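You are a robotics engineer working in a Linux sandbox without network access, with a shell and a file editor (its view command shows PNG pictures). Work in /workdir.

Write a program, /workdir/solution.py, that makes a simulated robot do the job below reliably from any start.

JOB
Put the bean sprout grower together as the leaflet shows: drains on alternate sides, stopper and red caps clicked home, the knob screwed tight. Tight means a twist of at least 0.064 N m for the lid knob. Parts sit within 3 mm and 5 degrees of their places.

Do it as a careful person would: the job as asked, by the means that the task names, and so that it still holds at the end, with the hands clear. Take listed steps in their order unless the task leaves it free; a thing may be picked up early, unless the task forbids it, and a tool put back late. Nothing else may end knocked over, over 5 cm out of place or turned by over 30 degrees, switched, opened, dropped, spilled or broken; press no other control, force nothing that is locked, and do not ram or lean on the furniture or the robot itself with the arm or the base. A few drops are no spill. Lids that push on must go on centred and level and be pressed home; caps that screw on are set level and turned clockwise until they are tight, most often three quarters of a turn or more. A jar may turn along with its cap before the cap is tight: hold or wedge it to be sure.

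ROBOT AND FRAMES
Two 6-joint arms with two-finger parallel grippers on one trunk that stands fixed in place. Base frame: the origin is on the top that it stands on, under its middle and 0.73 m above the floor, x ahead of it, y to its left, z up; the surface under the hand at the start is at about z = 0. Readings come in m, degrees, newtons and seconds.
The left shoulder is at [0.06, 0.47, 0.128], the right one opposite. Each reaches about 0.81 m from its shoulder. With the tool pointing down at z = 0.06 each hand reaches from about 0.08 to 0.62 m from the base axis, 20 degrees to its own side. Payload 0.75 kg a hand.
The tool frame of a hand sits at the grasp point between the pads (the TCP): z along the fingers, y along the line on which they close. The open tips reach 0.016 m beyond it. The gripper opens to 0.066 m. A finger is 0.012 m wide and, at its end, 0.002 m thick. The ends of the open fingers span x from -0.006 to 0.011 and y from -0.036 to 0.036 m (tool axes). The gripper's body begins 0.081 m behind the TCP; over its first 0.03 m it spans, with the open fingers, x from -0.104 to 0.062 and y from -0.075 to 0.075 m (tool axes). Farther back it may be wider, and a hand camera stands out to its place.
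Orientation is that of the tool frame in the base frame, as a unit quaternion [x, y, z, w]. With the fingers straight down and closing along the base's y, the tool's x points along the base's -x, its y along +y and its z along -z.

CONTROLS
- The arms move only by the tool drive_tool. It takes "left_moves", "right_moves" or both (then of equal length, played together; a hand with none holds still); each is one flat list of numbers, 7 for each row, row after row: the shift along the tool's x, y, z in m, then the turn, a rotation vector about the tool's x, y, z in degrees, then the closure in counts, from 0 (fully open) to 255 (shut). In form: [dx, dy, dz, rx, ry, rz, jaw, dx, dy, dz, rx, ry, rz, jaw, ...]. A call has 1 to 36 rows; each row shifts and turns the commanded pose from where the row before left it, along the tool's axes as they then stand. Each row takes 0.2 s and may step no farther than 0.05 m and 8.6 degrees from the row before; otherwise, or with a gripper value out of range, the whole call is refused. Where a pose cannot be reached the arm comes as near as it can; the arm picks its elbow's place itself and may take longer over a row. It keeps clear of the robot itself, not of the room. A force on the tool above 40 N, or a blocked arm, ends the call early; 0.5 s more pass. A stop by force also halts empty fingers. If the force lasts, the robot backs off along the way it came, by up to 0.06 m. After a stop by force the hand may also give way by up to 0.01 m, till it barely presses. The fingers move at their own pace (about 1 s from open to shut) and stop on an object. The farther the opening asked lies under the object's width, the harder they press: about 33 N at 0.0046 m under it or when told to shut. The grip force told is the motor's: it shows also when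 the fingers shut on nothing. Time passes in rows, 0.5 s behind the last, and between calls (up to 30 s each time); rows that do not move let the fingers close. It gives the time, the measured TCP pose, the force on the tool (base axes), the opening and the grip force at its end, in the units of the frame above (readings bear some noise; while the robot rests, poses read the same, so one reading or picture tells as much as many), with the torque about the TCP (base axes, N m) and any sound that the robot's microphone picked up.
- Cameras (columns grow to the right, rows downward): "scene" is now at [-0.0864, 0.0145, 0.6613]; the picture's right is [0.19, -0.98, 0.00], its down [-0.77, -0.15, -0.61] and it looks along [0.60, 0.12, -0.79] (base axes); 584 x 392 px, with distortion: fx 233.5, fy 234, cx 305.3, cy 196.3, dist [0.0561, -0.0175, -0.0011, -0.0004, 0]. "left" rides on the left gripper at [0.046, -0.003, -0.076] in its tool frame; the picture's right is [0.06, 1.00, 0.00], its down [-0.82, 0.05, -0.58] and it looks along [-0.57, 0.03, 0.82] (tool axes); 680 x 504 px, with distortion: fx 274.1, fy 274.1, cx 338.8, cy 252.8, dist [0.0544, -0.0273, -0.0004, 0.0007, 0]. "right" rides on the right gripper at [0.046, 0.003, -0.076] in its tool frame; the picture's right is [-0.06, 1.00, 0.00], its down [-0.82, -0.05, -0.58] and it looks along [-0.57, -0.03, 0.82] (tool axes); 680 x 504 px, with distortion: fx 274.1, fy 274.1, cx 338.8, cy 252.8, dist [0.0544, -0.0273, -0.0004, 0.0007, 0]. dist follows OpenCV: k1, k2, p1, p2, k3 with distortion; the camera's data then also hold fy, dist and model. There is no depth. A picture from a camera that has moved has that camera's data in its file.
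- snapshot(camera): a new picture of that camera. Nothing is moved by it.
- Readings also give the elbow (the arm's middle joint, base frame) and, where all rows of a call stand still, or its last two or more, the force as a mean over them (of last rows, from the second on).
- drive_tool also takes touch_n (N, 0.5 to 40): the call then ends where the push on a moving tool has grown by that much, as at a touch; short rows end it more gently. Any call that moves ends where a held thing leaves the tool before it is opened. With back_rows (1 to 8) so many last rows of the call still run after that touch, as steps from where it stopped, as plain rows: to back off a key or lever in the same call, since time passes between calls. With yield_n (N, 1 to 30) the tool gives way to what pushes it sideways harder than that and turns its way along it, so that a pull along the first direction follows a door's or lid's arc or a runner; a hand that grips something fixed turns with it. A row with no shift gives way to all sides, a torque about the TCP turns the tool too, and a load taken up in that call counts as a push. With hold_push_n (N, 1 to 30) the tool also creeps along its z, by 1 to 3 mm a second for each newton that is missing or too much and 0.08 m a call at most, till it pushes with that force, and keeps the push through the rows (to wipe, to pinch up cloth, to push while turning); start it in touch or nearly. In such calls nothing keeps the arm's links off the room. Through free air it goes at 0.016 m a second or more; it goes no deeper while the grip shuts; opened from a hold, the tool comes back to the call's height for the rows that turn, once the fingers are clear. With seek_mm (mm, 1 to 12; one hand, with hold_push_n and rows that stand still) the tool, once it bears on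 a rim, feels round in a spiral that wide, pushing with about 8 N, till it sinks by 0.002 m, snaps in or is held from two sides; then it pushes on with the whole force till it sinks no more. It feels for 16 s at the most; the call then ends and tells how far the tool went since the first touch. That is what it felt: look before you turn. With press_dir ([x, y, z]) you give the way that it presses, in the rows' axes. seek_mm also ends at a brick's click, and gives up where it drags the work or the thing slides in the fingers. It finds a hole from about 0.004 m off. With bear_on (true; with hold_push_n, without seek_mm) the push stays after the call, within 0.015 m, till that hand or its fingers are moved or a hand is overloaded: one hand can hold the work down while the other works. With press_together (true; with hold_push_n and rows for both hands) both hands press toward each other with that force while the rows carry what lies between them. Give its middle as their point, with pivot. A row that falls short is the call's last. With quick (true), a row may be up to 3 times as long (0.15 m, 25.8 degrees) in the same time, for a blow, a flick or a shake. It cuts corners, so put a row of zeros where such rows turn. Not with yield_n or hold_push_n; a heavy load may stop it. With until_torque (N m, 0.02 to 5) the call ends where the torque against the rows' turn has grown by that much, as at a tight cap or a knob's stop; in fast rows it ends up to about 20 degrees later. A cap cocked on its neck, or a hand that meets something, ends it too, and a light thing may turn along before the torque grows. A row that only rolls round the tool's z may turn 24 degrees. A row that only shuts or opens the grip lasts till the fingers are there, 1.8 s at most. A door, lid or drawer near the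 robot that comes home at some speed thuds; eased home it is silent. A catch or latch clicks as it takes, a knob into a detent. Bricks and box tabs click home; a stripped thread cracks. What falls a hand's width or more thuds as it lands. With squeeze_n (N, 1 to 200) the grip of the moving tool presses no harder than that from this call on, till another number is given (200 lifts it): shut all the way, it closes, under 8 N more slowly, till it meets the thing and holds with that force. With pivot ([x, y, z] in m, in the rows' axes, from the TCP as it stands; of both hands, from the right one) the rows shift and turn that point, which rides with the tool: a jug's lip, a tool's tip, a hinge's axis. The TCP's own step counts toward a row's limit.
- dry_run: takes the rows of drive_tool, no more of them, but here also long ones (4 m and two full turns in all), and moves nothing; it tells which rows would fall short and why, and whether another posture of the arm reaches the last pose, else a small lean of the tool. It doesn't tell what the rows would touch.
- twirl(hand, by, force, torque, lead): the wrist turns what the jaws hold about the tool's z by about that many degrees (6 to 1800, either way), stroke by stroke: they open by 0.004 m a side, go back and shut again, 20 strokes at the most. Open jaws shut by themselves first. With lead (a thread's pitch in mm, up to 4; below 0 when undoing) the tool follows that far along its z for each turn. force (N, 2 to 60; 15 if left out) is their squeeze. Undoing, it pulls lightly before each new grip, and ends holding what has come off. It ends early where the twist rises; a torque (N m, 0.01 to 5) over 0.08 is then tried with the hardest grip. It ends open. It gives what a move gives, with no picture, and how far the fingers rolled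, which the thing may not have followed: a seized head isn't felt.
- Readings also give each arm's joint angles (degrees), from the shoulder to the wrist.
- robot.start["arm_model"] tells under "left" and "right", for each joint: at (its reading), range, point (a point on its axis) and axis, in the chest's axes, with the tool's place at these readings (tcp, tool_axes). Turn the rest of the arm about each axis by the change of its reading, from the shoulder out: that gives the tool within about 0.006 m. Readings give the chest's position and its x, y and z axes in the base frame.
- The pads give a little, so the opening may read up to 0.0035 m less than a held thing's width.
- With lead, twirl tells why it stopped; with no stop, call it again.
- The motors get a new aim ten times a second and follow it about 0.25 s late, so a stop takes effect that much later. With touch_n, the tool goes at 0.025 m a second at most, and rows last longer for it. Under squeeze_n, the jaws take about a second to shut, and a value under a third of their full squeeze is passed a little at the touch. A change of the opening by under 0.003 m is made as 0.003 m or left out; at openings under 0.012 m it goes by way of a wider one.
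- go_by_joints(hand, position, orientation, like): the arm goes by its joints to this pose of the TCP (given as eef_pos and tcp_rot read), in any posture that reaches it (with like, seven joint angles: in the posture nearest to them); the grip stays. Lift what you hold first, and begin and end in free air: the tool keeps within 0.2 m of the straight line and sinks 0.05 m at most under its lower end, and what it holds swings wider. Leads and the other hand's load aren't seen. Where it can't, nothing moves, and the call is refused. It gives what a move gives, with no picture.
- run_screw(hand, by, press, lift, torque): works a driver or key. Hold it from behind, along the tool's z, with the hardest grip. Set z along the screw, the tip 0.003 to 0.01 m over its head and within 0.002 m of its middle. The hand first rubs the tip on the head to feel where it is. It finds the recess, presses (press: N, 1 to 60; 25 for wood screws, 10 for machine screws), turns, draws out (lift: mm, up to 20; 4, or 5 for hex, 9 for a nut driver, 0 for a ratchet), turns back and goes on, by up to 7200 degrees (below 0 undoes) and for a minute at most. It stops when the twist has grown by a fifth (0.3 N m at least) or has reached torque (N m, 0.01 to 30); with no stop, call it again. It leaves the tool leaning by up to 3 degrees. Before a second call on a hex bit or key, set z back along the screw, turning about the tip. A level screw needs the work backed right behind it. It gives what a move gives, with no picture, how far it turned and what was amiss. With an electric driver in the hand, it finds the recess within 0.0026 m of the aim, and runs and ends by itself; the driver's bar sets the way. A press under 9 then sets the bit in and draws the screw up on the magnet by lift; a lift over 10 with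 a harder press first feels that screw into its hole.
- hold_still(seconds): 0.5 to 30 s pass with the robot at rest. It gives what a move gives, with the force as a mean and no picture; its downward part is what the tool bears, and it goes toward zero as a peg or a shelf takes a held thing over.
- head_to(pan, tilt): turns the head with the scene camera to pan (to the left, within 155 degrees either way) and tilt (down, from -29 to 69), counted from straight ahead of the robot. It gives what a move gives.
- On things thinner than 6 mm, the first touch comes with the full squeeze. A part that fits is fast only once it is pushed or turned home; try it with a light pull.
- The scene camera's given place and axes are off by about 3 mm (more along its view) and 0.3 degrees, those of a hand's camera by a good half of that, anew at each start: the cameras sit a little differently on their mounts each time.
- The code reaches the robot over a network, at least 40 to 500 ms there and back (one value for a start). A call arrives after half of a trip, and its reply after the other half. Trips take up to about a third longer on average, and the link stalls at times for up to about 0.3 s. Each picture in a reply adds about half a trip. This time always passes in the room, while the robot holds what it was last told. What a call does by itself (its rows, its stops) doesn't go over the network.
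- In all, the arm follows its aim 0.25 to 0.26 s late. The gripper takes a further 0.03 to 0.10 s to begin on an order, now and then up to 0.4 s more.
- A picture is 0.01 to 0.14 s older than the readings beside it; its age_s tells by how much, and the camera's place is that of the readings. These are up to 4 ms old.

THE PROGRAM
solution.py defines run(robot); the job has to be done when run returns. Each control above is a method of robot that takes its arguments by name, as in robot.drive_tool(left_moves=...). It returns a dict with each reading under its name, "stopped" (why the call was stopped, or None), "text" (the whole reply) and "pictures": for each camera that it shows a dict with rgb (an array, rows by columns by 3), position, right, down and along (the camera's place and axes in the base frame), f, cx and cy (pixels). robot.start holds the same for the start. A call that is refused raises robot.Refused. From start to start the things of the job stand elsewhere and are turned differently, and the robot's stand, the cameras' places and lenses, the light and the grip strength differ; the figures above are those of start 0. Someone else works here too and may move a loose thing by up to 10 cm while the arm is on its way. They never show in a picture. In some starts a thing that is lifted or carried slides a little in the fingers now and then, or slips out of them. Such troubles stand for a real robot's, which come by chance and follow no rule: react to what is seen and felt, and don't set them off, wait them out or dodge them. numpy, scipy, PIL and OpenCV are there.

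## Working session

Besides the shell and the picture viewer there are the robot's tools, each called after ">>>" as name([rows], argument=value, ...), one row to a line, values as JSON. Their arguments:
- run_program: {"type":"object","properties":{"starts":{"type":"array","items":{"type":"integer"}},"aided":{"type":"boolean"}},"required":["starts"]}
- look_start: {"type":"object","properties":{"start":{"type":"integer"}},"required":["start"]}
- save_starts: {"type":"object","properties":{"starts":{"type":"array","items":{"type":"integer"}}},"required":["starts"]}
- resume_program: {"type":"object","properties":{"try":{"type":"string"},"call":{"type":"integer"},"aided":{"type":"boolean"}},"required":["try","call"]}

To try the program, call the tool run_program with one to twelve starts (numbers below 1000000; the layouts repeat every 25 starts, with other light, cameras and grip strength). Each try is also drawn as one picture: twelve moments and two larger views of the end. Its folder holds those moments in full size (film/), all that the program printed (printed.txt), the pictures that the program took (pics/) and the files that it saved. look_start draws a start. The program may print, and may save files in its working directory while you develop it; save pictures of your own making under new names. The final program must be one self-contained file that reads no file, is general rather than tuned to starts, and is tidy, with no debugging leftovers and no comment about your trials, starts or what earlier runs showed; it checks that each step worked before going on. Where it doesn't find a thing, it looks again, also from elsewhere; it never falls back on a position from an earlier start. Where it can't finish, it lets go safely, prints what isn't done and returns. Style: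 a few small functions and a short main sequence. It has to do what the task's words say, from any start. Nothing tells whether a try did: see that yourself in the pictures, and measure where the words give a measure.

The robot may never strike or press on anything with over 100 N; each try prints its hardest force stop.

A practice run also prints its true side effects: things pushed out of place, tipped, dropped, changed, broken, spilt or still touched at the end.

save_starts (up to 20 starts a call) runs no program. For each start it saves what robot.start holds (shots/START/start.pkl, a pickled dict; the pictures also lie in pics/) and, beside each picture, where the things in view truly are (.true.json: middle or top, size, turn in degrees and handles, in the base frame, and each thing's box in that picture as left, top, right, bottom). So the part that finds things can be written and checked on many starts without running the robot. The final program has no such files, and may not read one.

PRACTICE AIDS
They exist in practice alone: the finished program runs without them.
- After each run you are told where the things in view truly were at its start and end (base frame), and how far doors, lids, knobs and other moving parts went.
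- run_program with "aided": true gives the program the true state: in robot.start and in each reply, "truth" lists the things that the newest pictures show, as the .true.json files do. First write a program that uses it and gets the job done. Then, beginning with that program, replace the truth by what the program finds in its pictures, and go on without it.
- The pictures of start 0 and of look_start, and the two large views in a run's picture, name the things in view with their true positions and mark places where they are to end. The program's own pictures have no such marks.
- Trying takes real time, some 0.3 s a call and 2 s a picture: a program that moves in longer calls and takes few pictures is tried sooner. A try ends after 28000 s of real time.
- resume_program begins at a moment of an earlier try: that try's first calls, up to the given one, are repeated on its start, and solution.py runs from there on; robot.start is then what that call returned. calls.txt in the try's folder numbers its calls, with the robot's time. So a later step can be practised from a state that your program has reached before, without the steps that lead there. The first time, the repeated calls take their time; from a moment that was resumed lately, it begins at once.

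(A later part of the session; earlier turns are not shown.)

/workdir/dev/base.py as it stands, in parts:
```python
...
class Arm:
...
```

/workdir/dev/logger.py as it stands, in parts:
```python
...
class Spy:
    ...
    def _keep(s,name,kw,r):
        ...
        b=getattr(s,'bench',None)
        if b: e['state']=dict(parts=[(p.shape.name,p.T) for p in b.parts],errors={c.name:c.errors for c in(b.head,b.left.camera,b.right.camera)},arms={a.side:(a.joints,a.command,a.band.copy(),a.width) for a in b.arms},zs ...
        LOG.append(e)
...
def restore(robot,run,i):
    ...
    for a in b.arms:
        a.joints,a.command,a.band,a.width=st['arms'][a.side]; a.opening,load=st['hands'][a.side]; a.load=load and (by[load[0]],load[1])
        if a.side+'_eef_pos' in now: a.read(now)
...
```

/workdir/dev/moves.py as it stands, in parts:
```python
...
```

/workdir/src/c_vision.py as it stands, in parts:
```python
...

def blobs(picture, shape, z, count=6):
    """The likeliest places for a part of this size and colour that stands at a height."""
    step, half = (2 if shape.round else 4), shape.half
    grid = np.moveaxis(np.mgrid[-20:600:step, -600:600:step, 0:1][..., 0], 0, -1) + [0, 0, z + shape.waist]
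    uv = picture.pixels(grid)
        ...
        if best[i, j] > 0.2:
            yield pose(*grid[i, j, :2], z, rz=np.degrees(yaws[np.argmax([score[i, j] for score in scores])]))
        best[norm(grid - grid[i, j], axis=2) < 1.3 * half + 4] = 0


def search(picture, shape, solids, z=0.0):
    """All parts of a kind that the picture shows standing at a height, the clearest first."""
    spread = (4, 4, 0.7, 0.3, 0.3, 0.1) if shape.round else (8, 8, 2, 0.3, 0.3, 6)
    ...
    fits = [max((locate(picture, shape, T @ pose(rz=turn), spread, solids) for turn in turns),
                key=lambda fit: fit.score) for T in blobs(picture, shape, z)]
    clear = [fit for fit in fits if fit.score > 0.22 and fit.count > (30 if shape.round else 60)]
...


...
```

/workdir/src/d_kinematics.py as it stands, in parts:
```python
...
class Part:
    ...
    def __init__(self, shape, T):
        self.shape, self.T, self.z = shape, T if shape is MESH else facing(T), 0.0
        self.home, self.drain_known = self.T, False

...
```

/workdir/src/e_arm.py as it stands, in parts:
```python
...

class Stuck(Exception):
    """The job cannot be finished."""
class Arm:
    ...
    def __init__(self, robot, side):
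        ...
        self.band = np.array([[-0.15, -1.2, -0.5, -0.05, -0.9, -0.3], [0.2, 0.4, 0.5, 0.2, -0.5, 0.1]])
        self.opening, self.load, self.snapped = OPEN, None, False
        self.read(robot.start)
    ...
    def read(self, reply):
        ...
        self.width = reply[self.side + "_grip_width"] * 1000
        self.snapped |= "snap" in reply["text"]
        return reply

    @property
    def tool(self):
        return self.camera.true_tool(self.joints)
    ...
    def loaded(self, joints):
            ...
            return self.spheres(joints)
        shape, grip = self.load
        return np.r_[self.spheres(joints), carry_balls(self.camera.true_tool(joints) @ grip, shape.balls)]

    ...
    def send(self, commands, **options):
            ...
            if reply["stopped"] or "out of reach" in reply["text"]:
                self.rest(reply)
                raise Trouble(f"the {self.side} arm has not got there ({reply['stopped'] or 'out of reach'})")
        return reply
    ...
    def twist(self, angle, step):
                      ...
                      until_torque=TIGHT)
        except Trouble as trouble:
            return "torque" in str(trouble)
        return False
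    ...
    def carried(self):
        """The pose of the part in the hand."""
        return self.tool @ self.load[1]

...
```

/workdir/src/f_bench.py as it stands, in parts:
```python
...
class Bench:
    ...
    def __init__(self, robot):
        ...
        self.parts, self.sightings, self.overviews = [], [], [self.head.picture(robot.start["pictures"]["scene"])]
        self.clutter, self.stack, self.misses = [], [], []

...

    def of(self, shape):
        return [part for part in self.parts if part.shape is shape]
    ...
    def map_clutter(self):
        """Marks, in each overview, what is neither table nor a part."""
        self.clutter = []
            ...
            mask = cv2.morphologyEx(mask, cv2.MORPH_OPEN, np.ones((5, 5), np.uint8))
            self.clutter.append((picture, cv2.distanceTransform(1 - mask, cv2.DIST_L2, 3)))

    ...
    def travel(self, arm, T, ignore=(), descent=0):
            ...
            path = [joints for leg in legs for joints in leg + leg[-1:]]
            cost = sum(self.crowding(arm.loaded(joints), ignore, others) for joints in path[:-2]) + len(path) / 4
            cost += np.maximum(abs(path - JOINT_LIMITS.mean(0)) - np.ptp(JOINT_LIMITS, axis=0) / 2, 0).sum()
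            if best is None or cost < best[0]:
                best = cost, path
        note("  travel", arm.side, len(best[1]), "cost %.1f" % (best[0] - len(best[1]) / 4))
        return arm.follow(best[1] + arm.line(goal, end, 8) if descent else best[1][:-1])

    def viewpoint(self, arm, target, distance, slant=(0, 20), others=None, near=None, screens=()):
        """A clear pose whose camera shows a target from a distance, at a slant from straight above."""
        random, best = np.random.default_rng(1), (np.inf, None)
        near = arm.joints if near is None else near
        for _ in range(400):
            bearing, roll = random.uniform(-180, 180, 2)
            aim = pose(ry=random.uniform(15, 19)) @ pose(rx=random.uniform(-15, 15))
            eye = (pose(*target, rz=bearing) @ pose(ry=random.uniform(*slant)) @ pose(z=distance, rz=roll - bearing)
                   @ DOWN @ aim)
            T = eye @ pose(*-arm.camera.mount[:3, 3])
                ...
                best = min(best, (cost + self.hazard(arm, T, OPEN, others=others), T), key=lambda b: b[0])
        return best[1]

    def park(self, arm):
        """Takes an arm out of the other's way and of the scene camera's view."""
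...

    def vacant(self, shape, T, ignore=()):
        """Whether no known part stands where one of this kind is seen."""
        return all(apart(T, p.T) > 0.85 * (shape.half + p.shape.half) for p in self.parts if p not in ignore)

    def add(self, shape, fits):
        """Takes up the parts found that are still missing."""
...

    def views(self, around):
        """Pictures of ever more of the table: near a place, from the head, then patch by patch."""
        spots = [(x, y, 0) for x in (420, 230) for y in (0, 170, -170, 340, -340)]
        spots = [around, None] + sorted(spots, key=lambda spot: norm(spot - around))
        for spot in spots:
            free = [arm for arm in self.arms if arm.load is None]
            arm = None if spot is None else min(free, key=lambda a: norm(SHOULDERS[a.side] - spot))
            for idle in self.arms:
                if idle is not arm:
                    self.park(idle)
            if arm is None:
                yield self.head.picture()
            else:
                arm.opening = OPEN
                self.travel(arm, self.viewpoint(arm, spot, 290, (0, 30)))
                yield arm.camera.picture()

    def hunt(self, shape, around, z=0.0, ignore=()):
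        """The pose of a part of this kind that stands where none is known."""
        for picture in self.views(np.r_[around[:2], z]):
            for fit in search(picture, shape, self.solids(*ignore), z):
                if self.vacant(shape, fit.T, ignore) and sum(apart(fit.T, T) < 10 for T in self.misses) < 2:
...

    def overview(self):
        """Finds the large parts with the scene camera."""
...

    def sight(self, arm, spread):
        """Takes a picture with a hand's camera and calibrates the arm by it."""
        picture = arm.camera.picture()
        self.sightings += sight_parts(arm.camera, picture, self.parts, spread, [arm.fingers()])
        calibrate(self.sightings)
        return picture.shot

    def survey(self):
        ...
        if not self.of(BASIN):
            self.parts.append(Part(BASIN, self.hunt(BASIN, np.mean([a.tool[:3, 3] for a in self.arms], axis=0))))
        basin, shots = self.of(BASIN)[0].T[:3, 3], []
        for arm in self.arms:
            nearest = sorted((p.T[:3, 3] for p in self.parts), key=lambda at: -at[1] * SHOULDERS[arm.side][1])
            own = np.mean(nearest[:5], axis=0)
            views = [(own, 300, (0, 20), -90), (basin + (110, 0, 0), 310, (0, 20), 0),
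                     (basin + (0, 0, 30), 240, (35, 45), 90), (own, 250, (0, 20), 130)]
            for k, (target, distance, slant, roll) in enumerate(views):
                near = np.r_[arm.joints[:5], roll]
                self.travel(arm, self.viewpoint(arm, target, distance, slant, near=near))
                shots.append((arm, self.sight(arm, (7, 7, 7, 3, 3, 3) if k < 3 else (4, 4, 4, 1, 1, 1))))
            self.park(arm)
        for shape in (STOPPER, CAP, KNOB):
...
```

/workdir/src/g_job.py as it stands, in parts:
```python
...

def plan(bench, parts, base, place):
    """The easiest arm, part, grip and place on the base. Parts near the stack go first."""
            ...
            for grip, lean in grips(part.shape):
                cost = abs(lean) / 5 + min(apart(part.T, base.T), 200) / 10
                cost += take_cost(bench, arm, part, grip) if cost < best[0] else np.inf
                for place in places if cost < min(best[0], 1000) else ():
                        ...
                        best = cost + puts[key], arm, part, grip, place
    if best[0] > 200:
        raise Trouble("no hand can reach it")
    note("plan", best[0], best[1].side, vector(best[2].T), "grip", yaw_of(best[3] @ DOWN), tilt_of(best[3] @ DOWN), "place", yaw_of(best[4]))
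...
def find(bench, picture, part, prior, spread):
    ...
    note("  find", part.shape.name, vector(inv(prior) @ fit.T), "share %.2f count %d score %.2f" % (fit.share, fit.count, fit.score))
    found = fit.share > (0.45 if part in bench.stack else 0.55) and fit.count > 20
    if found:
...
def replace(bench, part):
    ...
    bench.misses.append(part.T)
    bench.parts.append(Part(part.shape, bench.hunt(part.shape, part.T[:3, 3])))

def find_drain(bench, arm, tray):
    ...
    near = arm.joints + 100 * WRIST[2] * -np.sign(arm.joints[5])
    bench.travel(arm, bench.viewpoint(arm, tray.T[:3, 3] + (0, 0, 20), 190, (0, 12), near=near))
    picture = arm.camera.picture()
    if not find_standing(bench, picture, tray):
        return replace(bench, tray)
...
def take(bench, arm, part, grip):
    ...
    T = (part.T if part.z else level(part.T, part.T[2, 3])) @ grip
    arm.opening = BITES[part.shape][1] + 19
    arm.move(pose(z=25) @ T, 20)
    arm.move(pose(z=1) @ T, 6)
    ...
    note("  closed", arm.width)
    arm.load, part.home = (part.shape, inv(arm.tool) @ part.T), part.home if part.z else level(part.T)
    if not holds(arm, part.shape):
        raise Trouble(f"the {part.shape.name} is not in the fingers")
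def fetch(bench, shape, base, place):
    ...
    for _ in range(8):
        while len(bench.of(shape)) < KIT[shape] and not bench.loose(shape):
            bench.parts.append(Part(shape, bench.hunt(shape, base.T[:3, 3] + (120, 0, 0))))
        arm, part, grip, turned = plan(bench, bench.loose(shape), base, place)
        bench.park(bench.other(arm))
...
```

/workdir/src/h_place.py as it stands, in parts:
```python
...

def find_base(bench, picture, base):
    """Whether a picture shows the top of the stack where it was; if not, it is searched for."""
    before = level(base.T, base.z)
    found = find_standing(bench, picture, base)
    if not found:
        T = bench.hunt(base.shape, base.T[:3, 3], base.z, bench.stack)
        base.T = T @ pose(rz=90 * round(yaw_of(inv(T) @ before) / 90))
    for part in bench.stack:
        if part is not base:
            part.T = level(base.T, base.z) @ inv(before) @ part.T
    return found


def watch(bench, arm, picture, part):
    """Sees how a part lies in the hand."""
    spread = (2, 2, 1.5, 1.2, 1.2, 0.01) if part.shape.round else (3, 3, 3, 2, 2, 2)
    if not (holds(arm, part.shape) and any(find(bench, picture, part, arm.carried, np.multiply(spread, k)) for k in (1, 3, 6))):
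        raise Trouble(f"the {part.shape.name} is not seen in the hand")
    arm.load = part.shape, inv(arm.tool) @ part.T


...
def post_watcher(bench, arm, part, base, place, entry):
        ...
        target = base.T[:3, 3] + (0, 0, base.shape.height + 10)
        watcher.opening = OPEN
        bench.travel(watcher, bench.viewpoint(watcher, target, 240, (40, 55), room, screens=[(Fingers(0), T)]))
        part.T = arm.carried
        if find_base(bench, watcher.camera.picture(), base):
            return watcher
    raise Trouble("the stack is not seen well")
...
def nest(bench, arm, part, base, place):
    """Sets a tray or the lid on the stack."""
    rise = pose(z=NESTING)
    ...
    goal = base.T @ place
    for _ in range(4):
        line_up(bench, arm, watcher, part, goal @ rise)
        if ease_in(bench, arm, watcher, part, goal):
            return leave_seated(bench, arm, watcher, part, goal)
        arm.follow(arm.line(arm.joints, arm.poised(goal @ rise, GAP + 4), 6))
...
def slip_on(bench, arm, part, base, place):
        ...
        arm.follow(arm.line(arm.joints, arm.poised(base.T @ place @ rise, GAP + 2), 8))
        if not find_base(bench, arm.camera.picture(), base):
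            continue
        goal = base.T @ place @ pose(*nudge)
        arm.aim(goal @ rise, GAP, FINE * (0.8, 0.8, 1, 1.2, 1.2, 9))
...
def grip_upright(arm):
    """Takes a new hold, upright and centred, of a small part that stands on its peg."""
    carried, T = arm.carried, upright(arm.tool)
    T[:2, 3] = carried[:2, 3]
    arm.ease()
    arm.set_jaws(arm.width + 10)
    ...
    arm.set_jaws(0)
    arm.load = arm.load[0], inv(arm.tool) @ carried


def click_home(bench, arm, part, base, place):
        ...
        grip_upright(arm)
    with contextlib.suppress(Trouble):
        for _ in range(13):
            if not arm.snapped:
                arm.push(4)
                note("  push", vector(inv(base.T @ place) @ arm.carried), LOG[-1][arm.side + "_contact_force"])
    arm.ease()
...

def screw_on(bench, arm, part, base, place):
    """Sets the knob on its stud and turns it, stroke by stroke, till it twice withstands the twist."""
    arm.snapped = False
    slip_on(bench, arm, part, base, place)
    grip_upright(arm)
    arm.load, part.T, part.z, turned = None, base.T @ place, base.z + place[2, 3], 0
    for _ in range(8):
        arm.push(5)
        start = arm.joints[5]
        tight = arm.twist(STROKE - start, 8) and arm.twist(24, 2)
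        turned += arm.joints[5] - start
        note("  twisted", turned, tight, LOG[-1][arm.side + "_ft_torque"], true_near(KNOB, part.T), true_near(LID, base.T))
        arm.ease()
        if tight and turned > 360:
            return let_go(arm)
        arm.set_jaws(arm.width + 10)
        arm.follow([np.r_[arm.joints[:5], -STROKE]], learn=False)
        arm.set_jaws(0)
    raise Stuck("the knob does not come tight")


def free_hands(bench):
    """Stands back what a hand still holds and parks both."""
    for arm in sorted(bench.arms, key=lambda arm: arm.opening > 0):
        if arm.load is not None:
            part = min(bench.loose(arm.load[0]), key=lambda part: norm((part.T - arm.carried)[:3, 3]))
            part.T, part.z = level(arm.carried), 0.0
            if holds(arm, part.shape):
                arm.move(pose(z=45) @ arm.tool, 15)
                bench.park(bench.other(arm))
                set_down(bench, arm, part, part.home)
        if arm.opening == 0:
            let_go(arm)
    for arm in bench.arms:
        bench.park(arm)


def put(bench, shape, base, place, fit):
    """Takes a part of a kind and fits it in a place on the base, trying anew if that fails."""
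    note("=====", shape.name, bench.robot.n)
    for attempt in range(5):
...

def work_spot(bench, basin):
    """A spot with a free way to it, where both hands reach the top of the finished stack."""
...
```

View /workdir/pics/a.png

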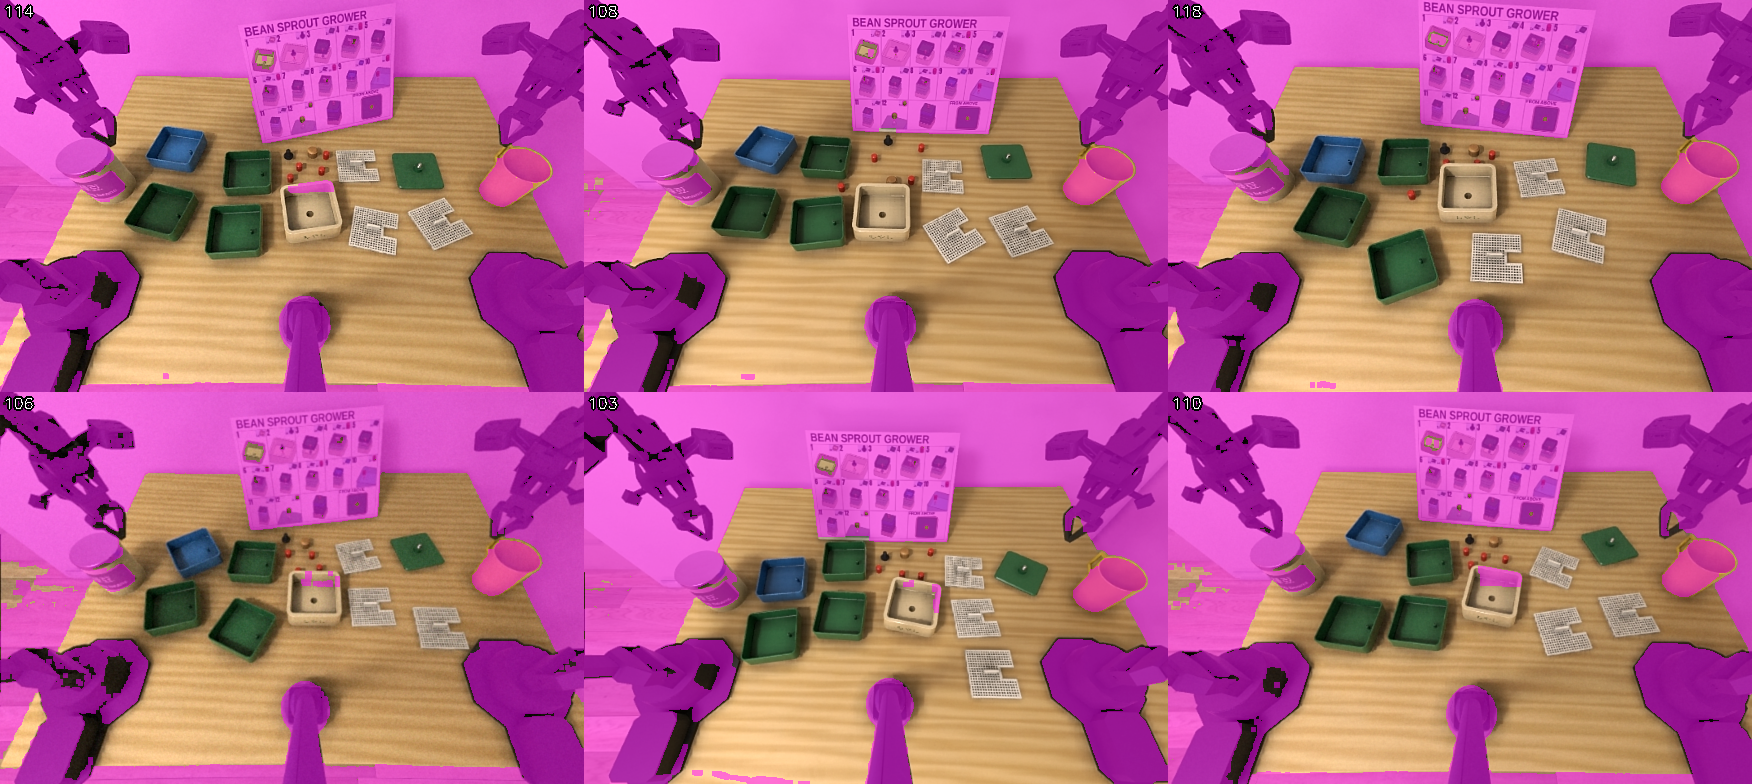

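```bash
cd /workdir/dev; cat > s5.py <<'E'
from r2 import *
def full(L,i):
    first=next(k for k,r in enumerate(L) if len(r.get('state',{}).get('parts',[]))>=14)
    b0=rebuild(L,first); j=snaps(L,i)[0]; b,c,pic=state(L,j); b.clutter=b0.clutter; return b
if __name__=='__main__':
    L=load('023_start114'); b=full(L,204); arm=b.left
    j=backward('left',tool_reading(L[206],'left')); B=arm.spheres(j,21)
    g=b.clutter_gap(B); d=norm(B[:,:2]-(342,510),axis=1)-53.5-B[:,3]
    for x,a,e in zip(B,g,d): print(x.round(),round(a),round(e))
    L=load('023_start108'); b=full(L,325); 
    print([ (t['name'],t['centre'],t['yaw']) for t in L[0]['truth'] if t['name'] in('sprout grower leaflet','siphon cap')])
    for p in b.of(CAP): print(vector(p.T),p in b.stack)
    part=[p for p in b.of(CAP) if p.T[0,3]>470][0]
    for arm in b.arms:
        best=sorted((take_cost(b,arm,part,g),l,yaw_of(g@DOWN)) for g,l in grips(CAP))[:4]; print(arm.side,best)
    arm=b.right; g=min(grips(CAP),key=lambda g:take_cost(b,arm,part,g[0]))[0]; j=arm.camera.joints_for(part.T@g); B=arm.spheres(j,34); print(j,b.clutter_gap(B).round())
E
python3 s5.py | sed 's/np.float64//g'
```

```text
[278. 399.  52.   6.] 97 69
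[278. 395.  66.  10.] 97 68
[278. 391.  90.  17.] 94 65
[278. 388. 118.  26.] 89 58
[282. 419.  52.   6.] 75 49
[283. 422.  66.  10.] 68 42
[285. 425.  90.  17.] 58 32
[287. 428. 118.  26.] 46 20
[282. 358. 163.  33.] 112 77
[302. 452. 164.  33.] 13 -16
[292. 405. 164.  33.] 62 30
[239. 417. 154.  17.] 87 69
[341. 395. 178.  36.] 68 26
[375. 387. 176.  36.] 93 37
[288. 405. 217.  45.] 50 19
[291. 404. 272.  50.] 46 14
[243. 418. 296.  40.] 63 42
[196. 431. 331.  40.] 7 72
[149. 445. 365.  40.] -37 110
[102. 458. 399.  40.] -25 152
[ 55. 471. 434.  40.] -40 196
[('siphon cap', [0.342, 0.131, 0.012], -73.0), ('siphon cap', [0.365, -0.059, 0.012], -91.0), ('siphon cap', [0.445, 0.044, 0.012], -81.0), ('siphon cap', [0.482, -0.094, 0.012], -84.0), ('sprout grower leaflet', [0.649, -0.099, 0.133], -92.0)]
[486.01 -92.65   0.    -0.    -0.   -90.  ] False
[208.12 -20.12 134.87   0.04   0.49 -93.44] True
[208.11 -19.96  57.17   0.23   0.08 -93.44] True
[212.44  51.7   96.53  -0.08  -0.42 -93.44] True
left [(2000.0, -30, (-165.00000000000003)), (2000.0, -30, (-150.0)), (2000.0, -30, (-135.0)), (2000.0, -30, (-120.00000000000001))]
right [((0.0), 5, (-120.00000000000004)), ((0.0), 5, (-105.0)), ((0.0), 5, (-75.00000000000003)), ((0.0), 10, (-120.00000000000001))]
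[  43.17   47.93   52.52   -2.93   76.43 -105.54] [ 39.  35.  28.  19.  51.  48.  43.  36.  12.  43.  29.  11.  56.  77.  16.  14.  52.  83. 115. 150. 152.]
```

```bash
cd /workdir/dev; ./nt 023 103 "=====" 8 24; python3 moves.py 023 103 "sprouting tray" 224 245 | cut -c1-1200; python3 moves.py 023 106 basin 0 60; ./nt 023 110 "=====" 3 28
```

```text
===== green tray 224;plan 25.6 left [160.6 294.8 0. 0. 0. -82.3] grip -1.4033418597069752e-14 0.0 place 180.0; travel right 10 cost 0.0; travel left 17 cost 0.0; find green tray [0.0 -0.6 2.2 -0.2 0.1 0.1] sh 1.0 n 147; pipe marks {0: 90, 180: 11, 270: 8};plan 24.4 left [159.9 294.7 2.2 0 0.2 -82.1] grip -1.4033418597069752e-14 0.0 place 180.0; travel left 19 cost 0.0; find green tray [1.2 0.2 2.3 0.1 -0.1 -0.0] sh 0.9 n 142; at grip [0.5 0.6 -1.1 0 -0.1 0.0]; closed 2.2; travel left 8 cost 0.0; travel right 7 cost 0.0; find green tray [1.2 -0.1 -1.2 -0.1 0.3 -0.6] sh 0.5 n 66; travel left 12 cost 2.2; find green tray [0 0.8 -5.3 0.4 0.9 -0.5] sh 0.5 n 93; find green tray [0 0.8 -5.3 0.3 0.9 -0.5] sh 0.5 n 94; find green tray [0 0.8 -5.3 0.3 0.9 -0.5] sh 0.5 n 94; TROUBLE the green tray is not seen in the hand 239; travel right 7 cost 0.0; travel left 16 cost 3.2; travel left 8 cost 0.0;plan 23.3 left [162.1 290.1 0. 0. 0. -82.4] grip 0.0 4.9 place 180.0; travel left 6 cost 0.0;

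224 [((207, -31, 71), -92, 0), ((161, 293, 22), -82, 0), ((207, -31, 109), 88, 0)]; 233 [((207, -31, 71), -92, 0), ((162, 294, 22), -82, 0), ((207, -31, 109), 88, 0)]; 234 [((207, -31, 71), -92, 0), ((160, 295, 56), -82, 1), ((207, -31, 109), 88, 0)]; 235 [((207, -31, 71), -92, 0), ((184, 108, 175), -92, 2), ((207, -31, 109), 88, 0)]; 236 [((207, -31, 71), -92, 0), ((184, 108, 176), -92, 2), ((207, -31, 109), 88, 0)]; 238 [((207, -31, 71), -92, 0), ((205, -35, 153), -93, 0), ((207, -31, 109), 88, 0)]; 240 [((207, -31, 71), -92, 0), ((205, -37, 188), -93, 1), ((207, -31, 109), 88, 0)]; 242 [((207, -31, 71), -92, 0), ((165, 292, 23), -83, 1), ((207, -31, 109), 88, 0)]; 243 [((207, -31, 71), -92, 0), ((164, 291, 24), -83, 2), ((207, -31, 109), 88, 0)]; 244 [((207, -31, 71), -92, 0), ((164, 291, 22), -83, 0), ((207, -31, 109), 88, 0)]; 
0 [((267, -21, 28), -91, 0)]; 29 [((202, -23, 30), -92, 2)]; 30 [((202, -24, 28), -92, 0)]; 31 [((202, -25, 28), -92, 0)]; 45 [((202, -23, 28), -92, 0)]; 
===== mesh 94;plan 19.0 right [191.8 -221.7 0. 0. 0. -80.5] grip 180.0 0.0 place 0.0; travel left 11 cost 0.0; travel right 8 cost 0.0; find mesh [1.4 -0.5 1.2 0.4 -0.2 0.0] sh 0.9 n 108; at grip [0.3 -0.1 0.6 0.0 0 -0.1]; closed 4.8; travel right 4 cost 0.0; travel left 10 cost 0.0; find green tray [-3.2 0.4 0.2 0.3 0.6 0.4] sh 1.0 n 108; travel right 5 cost 0.0; find mesh [-3.7 1.6 0.5 -0.6 0.1 0.6] sh 0.9 n 76; aim [-3.7 -0.5 -0.9 -0.7 0.0 0.7] gap 6.2; aim [-0.5 0.8 -0.1 0.0 0.0 -0.1] gap 5.0; aim [0.8 -1.1 0.2 -0.1 -0.2 0.1] gap 4.8; aim [0.3 -0.4 0.0 0. 0 0.2] gap 4.9; find mesh [-0.1 0.1 0.2 0.0 0 -0.0] sh 0.9 n 73; landing [0.2 -0.3 0.0 0.0 -0.1 0.1] <205 -32 122 yaw -92 tilt 15>; down [-0.2 0.9 0.8 0.4 0.4 -0.1]; find mesh [0.7 -1.3 0.8 -0.5 0.0 0.1] sh 0.8 n 17; find mesh [4.3 -3.3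 0.7 0 -1.1 -0.9] sh 0.6 n 38; sits [4.3 -3.3 0.7 0 -1.1 -0.9] <206 -34 69 yaw -93 tilt 0>; TROUBLE the mesh does not sit 116; travel left 10 cost 0.0; travel right 10 cost 0.0;plan 0.5 left [205.3 -33.1 57.9 -0.2 -0.6 -93.0] grip 0.0 0.0 place 0.0; travel left 11 cost 0.0; find mesh [7.7 2.9 0.9 0.1 0 0.4] sh 0.7 n 65;
```

```bash
cd /workdir/dev; python3 - <<'E'
import re,glob,numpy as np,pickle
tr=[]; 
for f in sorted(glob.glob('../runs/023_*/notes.txt')):
    N=open(f).read().split('\n'); out=[]; closed=False; cur=None; bad=False
    for l in N:
        if l.startswith('====='): cur=' '.join(l.split()[1:-1])
        if 'TROUBLE' in l: bad=True
        if l.startswith('  closed'): closed=True
        if l.startswith('  travel') and not bad: tr.append(float(l.split()[-1]))
        if closed and cur in('cap','stopper','knob') and l.startswith('  find '+cur):
            v=np.array(re.search(r'\[(.*?)\]',l).group(1).split(),float); closed=False; out.append('%.1f/%.1f/%.1f'%(np.hypot(*v[:2]),v[2],np.hypot(*v[3:5])))
    print(f.split('start')[1][:3],' '.join(out[:7]),'| hunted',[' '.join(l.split()[1:3]) for l in N if l.startswith('  hunted')][:5])
print(np.percentile(tr,[50,90,99,99.7]),sorted(tr)[-12:])
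E
grep -ihE "someone|moved|slid|slip" ../runs/023_*/*.txt | grep -v "^  " | cut -c1-200 | sort | uniq -c | sort -rn | head; ls ../runs/023_start117
```

```text
100 0.3/0.1/0.0 1.6/-0.0/0.1 1.8/-0.5/0.2 1.6/-0.4/0.7 1.3/-0.4/0.2 0.8/-0.1/0.5 2.2/-0.8/0.3 | hunted ['knob [419.41', 'knob [415.41', 'knob [424.71', 'knob [436.52', 'knob [411.26']
103 1.5/-0.4/0.1 0.9/-1.4/1.0 1.8/-0.2/0.2 2.0/-0.2/0.7 2.0/-0.1/0.2 1.5/0.1/0.7 2.0/-0.0/0.2 | hunted ['green tray', 'knob [431.06', 'knob [455.81', 'knob [434.36', 'knob [430.9']
105 0.9/0.1/0.1 0.8/-1.2/1.2 3.3/-0.0/0.0 2.3/0.2/0.5 0.6/-0.2/0.2 0.4/0.6/0.5 0.3/-0.2/0.1 | hunted ['cap [348.96']
106 0.7/0.0/0.1 1.5/-0.5/0.6 3.3/0.0/1.6 0.7/0.2/0.6 1.8/0.2/0.7 2.0/0.2/0.4 | hunted []
107 4.0/0.3/0.1 2.1/1.0/1.2 2.2/-0.2/0.2 2.9/0.3/0.6 2.8/-0.2/0.2 0.3/0.7/0.3 0.8/-0.0/0.3 | hunted ['knob [364.13', 'knob [363.45', 'knob [353.41', 'knob [366.07', 'knob [360.84']
108 1.1/0.1/0.0 0.5/-0.1/0.0 1.5/-0.1/0.1 0.7/-0.1/0.1 1.1/-0.4/0.2 1.1/-0.5/0.7 4.4/0.0/0.0 | hunted ['cap [369.85']
110 2.8/0.3/0.0 1.9/0.6/0.2 1.2/0.1/0.1 1.1/1.1/0.3 2.0/-0.1/0.2 0.3/-0.2/0.7 1.4/-0.1/0.2 | hunted ['green tray', 'knob [473.94', 'knob [489.2', 'knob [487.94', 'knob [500.29']
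111 2.6/-0.3/0.0 1.6/-1.2/1.0 2.2/-0.6/0.2 2.0/-0.5/0.8 1.9/-0.5/0.3 1.4/-0.3/0.6 2.5/-0.5/0.1 | hunted []
113 1.3/0.1/0.1 1.3/0.3/1.1 1.3/-0.4/0.2 0.9/-0.5/0.8 1.0/0.0/0.0 0.6/0.2/0.4 1.0/-0.5/0.2 | hunted ['cap [296.37', 'lid [']
114 0.9/-0.0/0.1 0.5/-0.6/1.0 1.1/-0.2/0.2 1.9/-0.2/0.2 2.1/-0.4/0.2 0.6/0.3/0.5 | hunted []
117 0.9/0.1/0.2 1.3/-0.7/1.2 0.8/-0.3/0.2 1.4/0.1/0.4 0.9/0.0/0.7 0.3/-0.2/0.2 1.5/0.2/0.7 | hunted ['knob [446.27', 'knob [452.55', 'knob [456.33', 'knob [456.27', 'knob [459.53']
118 0.9/0.2/0.1 1.0/0.0/0.2 0.6/-0.2/0.2 1.4/0.3/0.5 1.1/-0.1/0.1 2.3/-0.1/0.9 0.3/-0.1/0.1 | hunted []
[ 0.      0.     10.     55.2736] [3.8, 5.4, 6.2, 7.2, 10.0, 10.0, 11.2, 33.9, 40.8, 54.2, 63.0, 96.5]
calls.txt
film
film.png
log.pkl
notes.txt
pics
printed.txt
solution.py
```

```bash
cd /workdir/dev; rm -rf src_bak6; cp -r ../src src_bak6; grep -h "^plan" ../runs/023_*/notes.txt | awk '{print int($2)}' | sort -n | awk '{a[NR]=$1} END{print a[int(NR/2)],a[int(NR*.9)],a[int(NR*.97)],a[int(NR*.99)],a[NR]}'; for f in ../runs/023_*/notes.txt; do awk '/^=====/{s=$2} /TROUBLE/{exit} /^plan/{if($2>32)printf "%s %d; ",s,$2}' $f; done; echo
python3 - <<'E'
from ed import sub
# ---- vision: loose parts only
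sub('c','def blobs(picture, shape, z, count=6):\n    """The likeliest places for a part of this size and colour that stands at a height."""',
        'def blobs(picture, shape, count=6):\n    """The likeliest places on the table for a part of this size and colour."""')
sub('c','[0, 0, z + shape.waist]','[0, 0, shape.waist]')
sub('c','yield pose(*grid[i, j, :2], z, rz=','yield pose(*grid[i, j, :2], rz=')
sub('c','def search(picture, shape, solids, z=0.0):\n    """All parts of a kind that the picture shows standing at a height, the clearest first."""',
        'def search(picture, shape, solids):\n    """All parts of a kind that the picture shows standing on the table, the clearest first."""')
sub('c','for T in blobs(picture, shape, z)]','for T in blobs(picture, shape)]')
sub('d','self.home, self.drain_known = self.T, False','self.home, self.drain_known, self.tried = self.T, False, []')
# ---- arm
sub('e','self.opening, self.load, self.snapped = OPEN, None, False','self.opening, self.load, self.grip, self.snapped = OPEN, None, None, False')
sub('e','''        shape, grip = self.load
        return np.r_[self.spheres(joints), carry_balls(self.camera.true_tool(joints) @ grip, shape.balls)]''',
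'''        return np.r_[self.spheres(joints), carry_balls(self.camera.true_tool(joints) @ self.grip, self.load.shape.balls)]''')
sub('e','''        self.snapped |= "snap" in reply["text"]
''','''        self.snapped |= "snap" in reply["text"]
        self.stop = reply["stopped"] or ""
''')
sub('e','''                self.rest(reply)
                raise Trouble(f"the {self.side} arm has not got there ({reply['stopped'] or 'out of reach'})")''',
'''                self.rest(reply)
                raise Stopped(f"the {self.side} arm has not got there", reply["stopped"] or "")''')
sub('e','''        self.stop = reply["stopped"] or ""
''','')
sub('e','''class Stuck(Exception):''','''class Stopped(Trouble):
    """A move has ended early."""

    def __init__(self, message, reason):
        super().__init__(message)
        self.reason = reason


class Unreachable(Trouble):
    """No hand can both take a part and put it in its place."""


class Stuck(Exception):''')
sub('e','''        except Trouble as trouble:
            return "torque" in str(trouble)''','''        except Stopped as stop:
            return "torque" in stop.reason''')
s=open('../src/e_arm.py').read().replace('self.load[1]','self.grip'); open('../src/e_arm.py','w').write(s)
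sub('e','''    @property
    def carried(self):''','''    def hold(self, part):
        """Notes how a part, as last seen, lies in the fingers."""
        self.load, self.grip = part, inv(self.tool) @ part.T

    @property
    def carried(self):''')
# ---- bench
sub('f','''            self.clutter.append(''','''            mask = cv2.dilate(mask, np.ones((1, 21), np.uint8))
            self.clutter.append(''')
sub('f','''        """Marks, in each overview, what is neither table nor a part."""''','''        """Marks, in each overview, what is neither table nor a part; wider, as its sides may look like table."""''')
sub('f','''            cost = sum(self.crowding(arm.loaded(joints), ignore, others) for joints in path[:-2]) + len(path) / 4
''','''            crowds = [self.crowding(arm.loaded(joints), ignore, others) for joints in [arm.joints] + path]
            cost = sum(crowds[1:-2]) + len(path) / 4
''')
sub('f','''                best = cost, path
''','''                best = cost, path, max(crowds) - max(crowds[0], crowds[-1])
''')
sub('f','''(best[0] - len(best[1]) / 4))
''','''(best[0] - len(best[1]) / 4), "%.1f" % best[2])
        if best[2] > 12:
            raise Trouble(f"the {arm.side} arm has no clear way")
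''')
sub('f','''    def viewpoint(self, arm, target, distance, slant=(0, 20), others=None, near=None, screens=()):
        """A clear pose whose camera shows a target from a distance, at a slant from straight above."""
        random, best = np.random.default_rng(1), (np.inf, None)
''','''    def look(self, arm, target, distance, slant=(0, 20), others=None, near=None, screens=()):
        """A hand's picture of a target from a distance, at a slant from straight above."""
        best = 25, None
''')
sub('f','''            bearing, roll = random.uniform(-180, 180, 2)
            aim = pose(ry=random.uniform(15, 19)) @ pose(rx=random.uniform(-15, 15))
            eye = (pose(*target, rz=bearing) @ pose(ry=random.uniform(*slant)) @ pose(z=distance, rz=roll - bearing)
''','''            bearing, roll, pitch, pan, lean = self.random.uniform((-180, -180, 15, -15, slant[0]),
                                                                  (180, 180, 19, 15, slant[1]))
            aim = pose(ry=pitch) @ pose(rx=pan)
            eye = (pose(*target, rz=bearing) @ pose(ry=lean) @ pose(z=distance, rz=roll - bearing)
''')
sub('f','''        return best[1]

    def park''','''        note("  look", arm.side, "%.1f" % best[0])
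        if best[1] is None:
            raise Trouble(f"the {arm.side} hand has no clear place to look from")
        arm.opening = OPEN
        self.travel(arm, best[1])
        return arm.camera.picture()

    def park''')
sub('f','self.clutter, self.stack, self.misses = [], [], []','self.clutter, self.stack, self.misses, self.random = [], [], [], np.random.default_rng(1)')
sub('f','''    def vacant(self, shape, T, ignore=()):''','''    def vacant(self, shape, T):''')
sub('f',' for p in self.parts if p not in ignore)\n\n    def add',' for p in self.parts)\n\n    def add')
s=open('../src/f_bench.py').read(); a=s.index('    def views(self'); z=s.index('    def overview(')
s=s[:a]+'''    def views(self, around):
        """Pictures of ever more of the table: near a place, from the head, then patch by patch."""
        spots = [np.array([x, y, 0]) for x in (400, 220) for y in (0, 170, -170, 340, -340)]
        for spot in [around, None] + sorted(spots, key=lambda spot: norm(spot - around)):
            arm = None if spot is None else self.nearest_arm(spot)
            with contextlib.suppress(Trouble):
                for idle in self.arms:
                    if idle is not arm:
                        self.park(idle)
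                yield self.head.picture() if arm is None else self.look(arm, spot, 290, (0, 35))

    def hunt(self, shape, around):
        """Takes up a part of this kind that stands where none is known."""
        for picture in self.views(around * (1, 1, 0)):
            for fit in search(picture, shape, self.solids()):
                if self.vacant(shape, fit.T) and sum(apart(fit.T, T) < 10 for T in self.misses) < 2:
                    note("  hunted", shape.name, vector(fit.T), "score %.2f" % fit.score)
                    return self.parts.append(Part(shape, level(fit.T)))
        raise Trouble(f"the {shape.name} is not to be seen")

'''+s[z:]
open('../src/f_bench.py','w').write(s)
sub('f','''    def of(self, shape):''','''    def nearest_arm(self, point):
        return min(self.arms, key=lambda arm: norm(SHOULDERS[arm.side] - point))

    def of(self, shape):''')
sub('f','''    def sight(self, arm, spread):
        """Takes a picture with a hand's camera and calibrates the arm by it."""
        picture = arm.camera.picture()
''','''    def sight(self, arm, picture, spread):
        """Calibrates an arm by a picture of its camera."""
''')
sub('f','''        calibrate(self.sightings)
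        return picture.shot
''','''        calibrate(self.sightings)
''')
sub('f','self.parts.append(Part(BASIN, self.hunt(BASIN, np.mean([a.tool[:3, 3] for a in self.arms], axis=0))))','self.hunt(BASIN, np.mean([arm.tool[:3, 3] for arm in self.arms], axis=0))')
sub('f','''                near = np.r_[arm.joints[:5], roll]
                self.travel(arm, self.viewpoint(arm, target, distance, slant, near=near))
                shots.append((arm, self.sight(arm, (7, 7, 7, 3, 3, 3) if k < 3 else (4, 4, 4, 1, 1, 1))))
''','''                with contextlib.suppress(Trouble):
                    picture = self.look(arm, target, distance, slant, near=np.r_[arm.joints[:5], roll])
                    self.sight(arm, picture, (7, 7, 7, 3, 3, 3) if k < 3 else (4, 4, 4, 1, 1, 1))
                    shots.append((arm, picture.shot))
''')
# ---- job
sub('g','''                cost = abs(lean) / 5 + min(apart(part.T, base.T), 200) / 10
''','''                cost = abs(lean) / 5 + min(apart(part.T, base.T), 200) / 10 + 8 * sum(alike(grip, g) for g in part.tried)
''')
sub('g','''def plan(bench''','''def alike(A, B):
    """Whether two grips bite at the same spot and in the same direction."""
    return apart(A, B) < 15 and abs(A[:3, 1] @ B[:3, 1]) > 0.8


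def plan(bench''')
sub('g','''    if best[0] > 200:
        raise Trouble("no hand can reach it")''','''    if best[0] > 90:
        raise Unreachable(f"no hand can bring the {parts[0].shape.name} to its place")''')
sub('g','found = fit.share > (0.45 if part in bench.stack else 0.55) and fit.count > 20','found = fit.share > (0.5 if part in bench.stack else 0.55) and fit.count > 14')
sub('g','    bench.parts.append(Part(part.shape, bench.hunt(part.shape, part.T[:3, 3])))','    bench.hunt(part.shape, part.T[:3, 3])')
sub('g','''    bench.travel(arm, bench.viewpoint(arm, tray.T[:3, 3] + (0, 0, 20), 190, (0, 12), near=near))
    picture = arm.camera.picture()
''','''    picture = bench.look(arm, tray.T[:3, 3] + (0, 0, 20), 190, (0, 12), near=near)
''')
sub('g','''    arm.opening = BITES[part.shape][1] + 19
''','''    part.tried.append(grip)
    arm.opening = BITES[part.shape][1] + 19
''')
sub('g','''    arm.load, part.home = (part.shape, inv(arm.tool) @ part.T), part.home if part.z else level(part.T)
''','''    arm.hold(part)
    part.home = part.home if part.z else level(part.T)
''')
sub('g','''        while len(bench.of(shape)) < KIT[shape] and not bench.loose(shape):
            bench.parts.append(Part(shape, bench.hunt(shape, base.T[:3, 3] + (120, 0, 0))))
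''','''        if not bench.loose(shape):
            bench.hunt(shape, base.T[:3, 3] + (160, 0, 0))
''')
# ---- place
s=open('../src/h_place.py').read(); a=s.index('def find_base('); z=s.index('def watch(')
s=s[:a]+'''def find_base(bench, picture, base):
    """Whether a picture shows the top of the stack where it was. If it shows it elsewhere, that is noted."""
    before = level(base.T, base.z)
    found = find_standing(bench, picture, base)
    if not found:
        fits = [locate(picture, base.shape, pose(x, y) @ before, (18, 18, 2, 0.7, 0.7, 6), bench.solids(*bench.stack))
                for x in range(-100, 101, 40) for y in range(-100, 101, 40)]
        fit = max(fits, key=lambda fit: fit.share * fit.count)
        note("  stack search", vector(inv(before) @ fit.T), fit.share, fit.count)
        if fit.share > 0.7 and fit.count > 50:
            base.T = fit.T
    for part in bench.stack:
        if part is not base:
            part.T = level(base.T, base.z) @ inv(before) @ part.T
    return found


'''+s[z:]
open('../src/h_place.py','w').write(s)
sub('h','    arm.load = part.shape, inv(arm.tool) @ part.T\n','    arm.hold(part)\n')
sub('h','''        watcher.opening = OPEN
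        bench.travel(watcher, bench.viewpoint(watcher, target, 240, (40, 55), room, screens=[(Fingers(0), T)]))
        part.T = arm.carried
        if find_base(bench, watcher.camera.picture(), base):
''','''        part.T = arm.carried
        if find_base(bench, bench.look(watcher, target, 240, (40, 55), room, screens=[(Fingers(0), T)]), base):
''')
sub('h','''    for _ in range(4):
        line_up(bench, arm, watcher, part, goal @ rise)
        if ease_in(bench, arm, watcher, part, goal):
''','''    sight = (goal - watcher.tool)[:2, 3] / apart(goal, watcher.tool)
    for nudge in (0, 0, 1.5, -1.5):
        line_up(bench, arm, watcher, part, pose(*nudge * sight) @ goal @ rise)
        if ease_in(bench, arm, watcher, part, goal):
''')
sub('h','''    """Sets a tray or the lid on the stack."""''','''    """Sets a tray or the lid on the stack. Further tries vary along the line of sight, which is seen worst."""''')
sub('h','''        if not find_base(bench, arm.camera.picture(), base):
            continue
        goal =''','''        find_base(bench, arm.camera.picture(), base)
        goal =''')
sub('h','''    carried, T = arm.carried, upright(arm.tool)
    T[:2, 3] = carried[:2, 3]
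''','''    arm.load.T, T = arm.carried, upright(arm.tool)
    T[:2, 3] = arm.carried[:2, 3]
''')
sub('h','    arm.load = arm.load[0], inv(arm.tool) @ carried\n','    arm.hold(arm.load)\n')
s=open('../src/h_place.py').read(); a=s.index('def screw_on('); z=s.index('def work_spot(')
s=s[:a]+'''def screw_on(bench, arm, part, base, place):
    """Sets the knob on its stud and turns it, stroke by stroke, till a fresh grip finds it tight."""
    arm.snapped, turned = False, 0
    slip_on(bench, arm, part, base, place)
    with contextlib.suppress(Trouble):
        grip_upright(arm)
    arm.load, part.T, part.z = None, base.T @ place, base.z + place[2, 3]
    for _ in range(9):
        with contextlib.suppress(Trouble):
            start = arm.joints[5]
            arm.set_jaws(0)
            arm.push(5)
            if arm.twist(36, 2) and turned > 360:
                note("  tight", arm.joints[5] - start, LOG[-1][arm.side + "_ft_torque"], true_near(KNOB, part.T))
                arm.ease()
                return let_go(arm)
            arm.twist(STROKE - arm.joints[5], 8)
            turned += (arm.joints[5] - start) * holds(arm, KNOB)
            note("  twisted", turned, arm.width, LOG[-1][arm.side + "_ft_torque"], true_near(KNOB, part.T), true_near(LID, base.T))
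            arm.ease()
            arm.set_jaws(BITES[KNOB][1] + 10)
            arm.follow(list(np.linspace(arm.joints, np.r_[arm.joints[:5], -STROKE], 4)[1:]), learn=False)
    raise Stuck("the knob does not come tight")


def free_hands(bench):
    """Stands back what a hand still holds and parks both."""
    for arm in sorted(bench.arms, key=lambda arm: arm.opening > 0):
        part = arm.load
        if part is not None:
            part.T, part.z = level(arm.carried), 0.0
            if holds(arm, part.shape):
                arm.move(pose(z=45) @ arm.tool, 15)
                bench.park(bench.other(arm))
                set_down(bench, arm, part, part.home)
        if arm.opening == 0:
            let_go(arm)
    for arm in bench.arms:
        bench.park(arm)


def hand_over(bench, shape):
    """Stands a part on a free spot that both hands reach."""
    def cost(T):
        balls = carry_balls(T, shape.balls + (0, 0, 50, 55))
        return bench.crowding(balls) + max(norm((T[:3, 3] - at)[:2]) for at in SHOULDERS.values()) / 20

    spot = min((pose(x, y, rz=-90) for x in range(120, 420, 15) for y in range(-150, 151, 15)), key=cost)
    note("  hand over", vector(spot), cost(spot))
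    arm, part, turned = fetch(bench, shape, Part(shape, spot), np.eye(4))
    arm.move(pose(z=30) @ arm.tool, 15)
    set_down(bench, arm, part, spot @ turned)


def put(bench, shape, base, place, fit):
    """Takes a part of a kind and fits it in a place on the base, trying anew if that fails."""
    note("=====", shape.name, bench.robot.n)
    failure = None
    for _ in range(6):
        try:
            if failure:
                free_hands(bench)
                top = base.T[:3, 3] + (0, 0, base.shape.height)
                with contextlib.suppress(Trouble):
                    find_base(bench, bench.look(bench.nearest_arm(top), top, 230, (10, 45)), base)
            if isinstance(failure, Unreachable):
                hand_over(bench, shape)
            arm, part, turned = fetch(bench, shape, base, place)
            arm.move(pose(z=30) @ arm.tool, 15)
            fit(bench, arm, part, base, turned)
        except (Trouble, bench.robot.Refused) as trouble:
            failure = trouble
            print(f"Trying again: {trouble}.")
            note("  TROUBLE", trouble, bench.robot.n)
        else:
            part.T, part.z = base.T @ turned, base.z + place[2, 3]
            bench.stack.append(part)
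            return part
    raise Stuck(f"the {shape.name} is not in its place")


'''+s[z:]
open('../src/h_place.py','w').write(s)
sub('/workdir/dev/logger.py',"a.load and (a.load[0].name,a.load[1])) for a in b.arms})","a.load and (a.load.shape.name,a.grip,b.parts.index(a.load) if a.load in b.parts else None)) for a in b.arms})")
sub('/workdir/dev/logger.py',"a.load=load and (by[load[0]],load[1])","a.load=load and (b.parts[load[2]] if len(load)>2 else min(b.loose(by[load[0]]),key=lambda p:norm((p.T-a.tool@load[1])[:3,3]))); a.grip=load and load[1]")
sub('/workdir/dev/r2.py',"a.load=load and (by[load[0]],load[1])","a.load=load and (b.parts[load[2]] if len(load)>2 else min(b.of(by[load[0]]),key=lambda p:norm((p.T-a.tool@load[1])[:3,3]))); a.grip=load and load[1]")
E
grep -n "viewpoint\|load\[" ../src/*.py; cat fake.py
```

```text
20 23 25 26 69
mesh 42; 
"""kinematic dry run: perfect perception, reports path costs and views"""
from vis import *
import vis
class R:
    def __init__(s,st): s.start=st; s.n=0; s.Refused=KeyError
def trial(n,verbose=False,shake=None):
    st=start(n); b=Bench(R(st)); b.parts=[Part(s,T) for s,T in alltru(n)]; b.map_clutter()
    out=[]; rows=[0]; cur=['']
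    vis.LOG=[{'left_contact_force':0,'right_contact_force':0,'left_ft_torque':0,'right_ft_torque':0}]
    def note(*a):
        if verbose: print(*a)
        if a[0]=='=====': cur[0]=a[1][0].upper(); out.append('|'+cur[0])
        if a[0]=='spot': out.append('spot(%d,%d,%d)'%tuple(a[1][[0,1,5]]))
        if a[0]=='plan' and (a[1]>30 or a[6]>16): out.append('plan%s%.0f/%.0f'%(a[2][0],a[1],a[6]))
        if a[0]=='  travel' and float(a[3].split()[1])>8: out.append('trav%s%s'%(a[1][0],a[3].split()[1]))
    vis.note=note
    def send(arm,cmds,**o):
        rows[0]+=len(cmds)+3
        for c in cmds:
            if (c<np.array([-175,-104,14,-175,-105,-175])).any() or (c>np.array([175,70,178,175,126,175])).any(): out.append('LIMIT%s'%c.round()); break
        arm.command=cmds[-1]; arm.joints=cmds[-1].copy(); arm.width=arm.opening if arm.opening>0 else arm.bite
        return {'text':''}
    Arm.send=send
    def follow(arm,path,learn=True,**o): return send(arm,path)
    Arm.follow=follow
    def push(arm,d): arm.snapped=True
    Arm.push=push; Arm.ease=lambda a:None
    tw=[0]
    def twist(arm,a,s):
        tw[0]+=a; send(arm,[arm.joints+a*WRIST[2]]); return tw[0]>1080
    Arm.twist=twist
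    def picture(cam,shot=None):
        arm=b.left if cam.name=='left' else b.right
        p=Picture.__new__(Picture); p.shot=st['pictures'][cam.name]; p.place=arm.tool@cam.mount; p.size=np.array([680,504]); rows[0]+=3; return p
    HandCamera.picture=picture
    def find(bench,pic,part,prior,spread):
        c=len(seen_edges(pic,part.shape,prior,bench.solids(part))[0]); part.T=prior
        for a in b.arms: a.bite=BITES[part.shape][1] if a.load is None else a.bite
        if verbose: print('   see',part.shape.name,c)
        if c<(35 if part.shape.round else 50): out.append('see%s%d'%(part.shape.name[0],c))
        return True
    vis.find=find; vis.pipe_turn=lambda *a:0
    t0=time.process_time()
    try:
        for a in b.arms: a.bite=0; a.band*=0; b.park(a)
        b.clutter=b.clutter+[mk(b,n)]
        assemble(b)
        for a in b.arms: b.park(a)
    except (Trouble,Stuck) as t: out.append('TROUBLE '+str(t))
    print(n,*out,'rows %d cpu %.0fs'%(rows[0],time.process_time()-t0),flush=True)
def mk(b,n):
    # stand-in for the second overview: the start picture with the hands' region cleared
    pic,d=b.clutter[0]; mask=np.uint8(d==0)
    things=json.load(open(f'/workdir/shots/{n}/pics/000_scene.true.json'))['things']; keep=np.zeros_like(mask)
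    for t in things:
        if t['name'] not in NAMES:
            l,u,r,v=[int(x) for x in t['box']]; keep[max(u,0):v,max(l,0):r]=1
    inner=np.zeros_like(mask); cv2.fillConvexPoly(inner,cv2.convexHull(np.int32(pic.pixels(np.array([(x,y,0) for x in(170,750) for y in(-520,520)],float)))),1)
    mask[(inner>0)&(keep==0)]=0
    return pic,cv2.distanceTransform(1-mask,cv2.DIST_L2,3)
if __name__=='__main__':
    v='-v' in sys.argv
    for n in [int(a) for a in sys.argv[1:] if a!='-v'] or range(25): trial(n,v)
```

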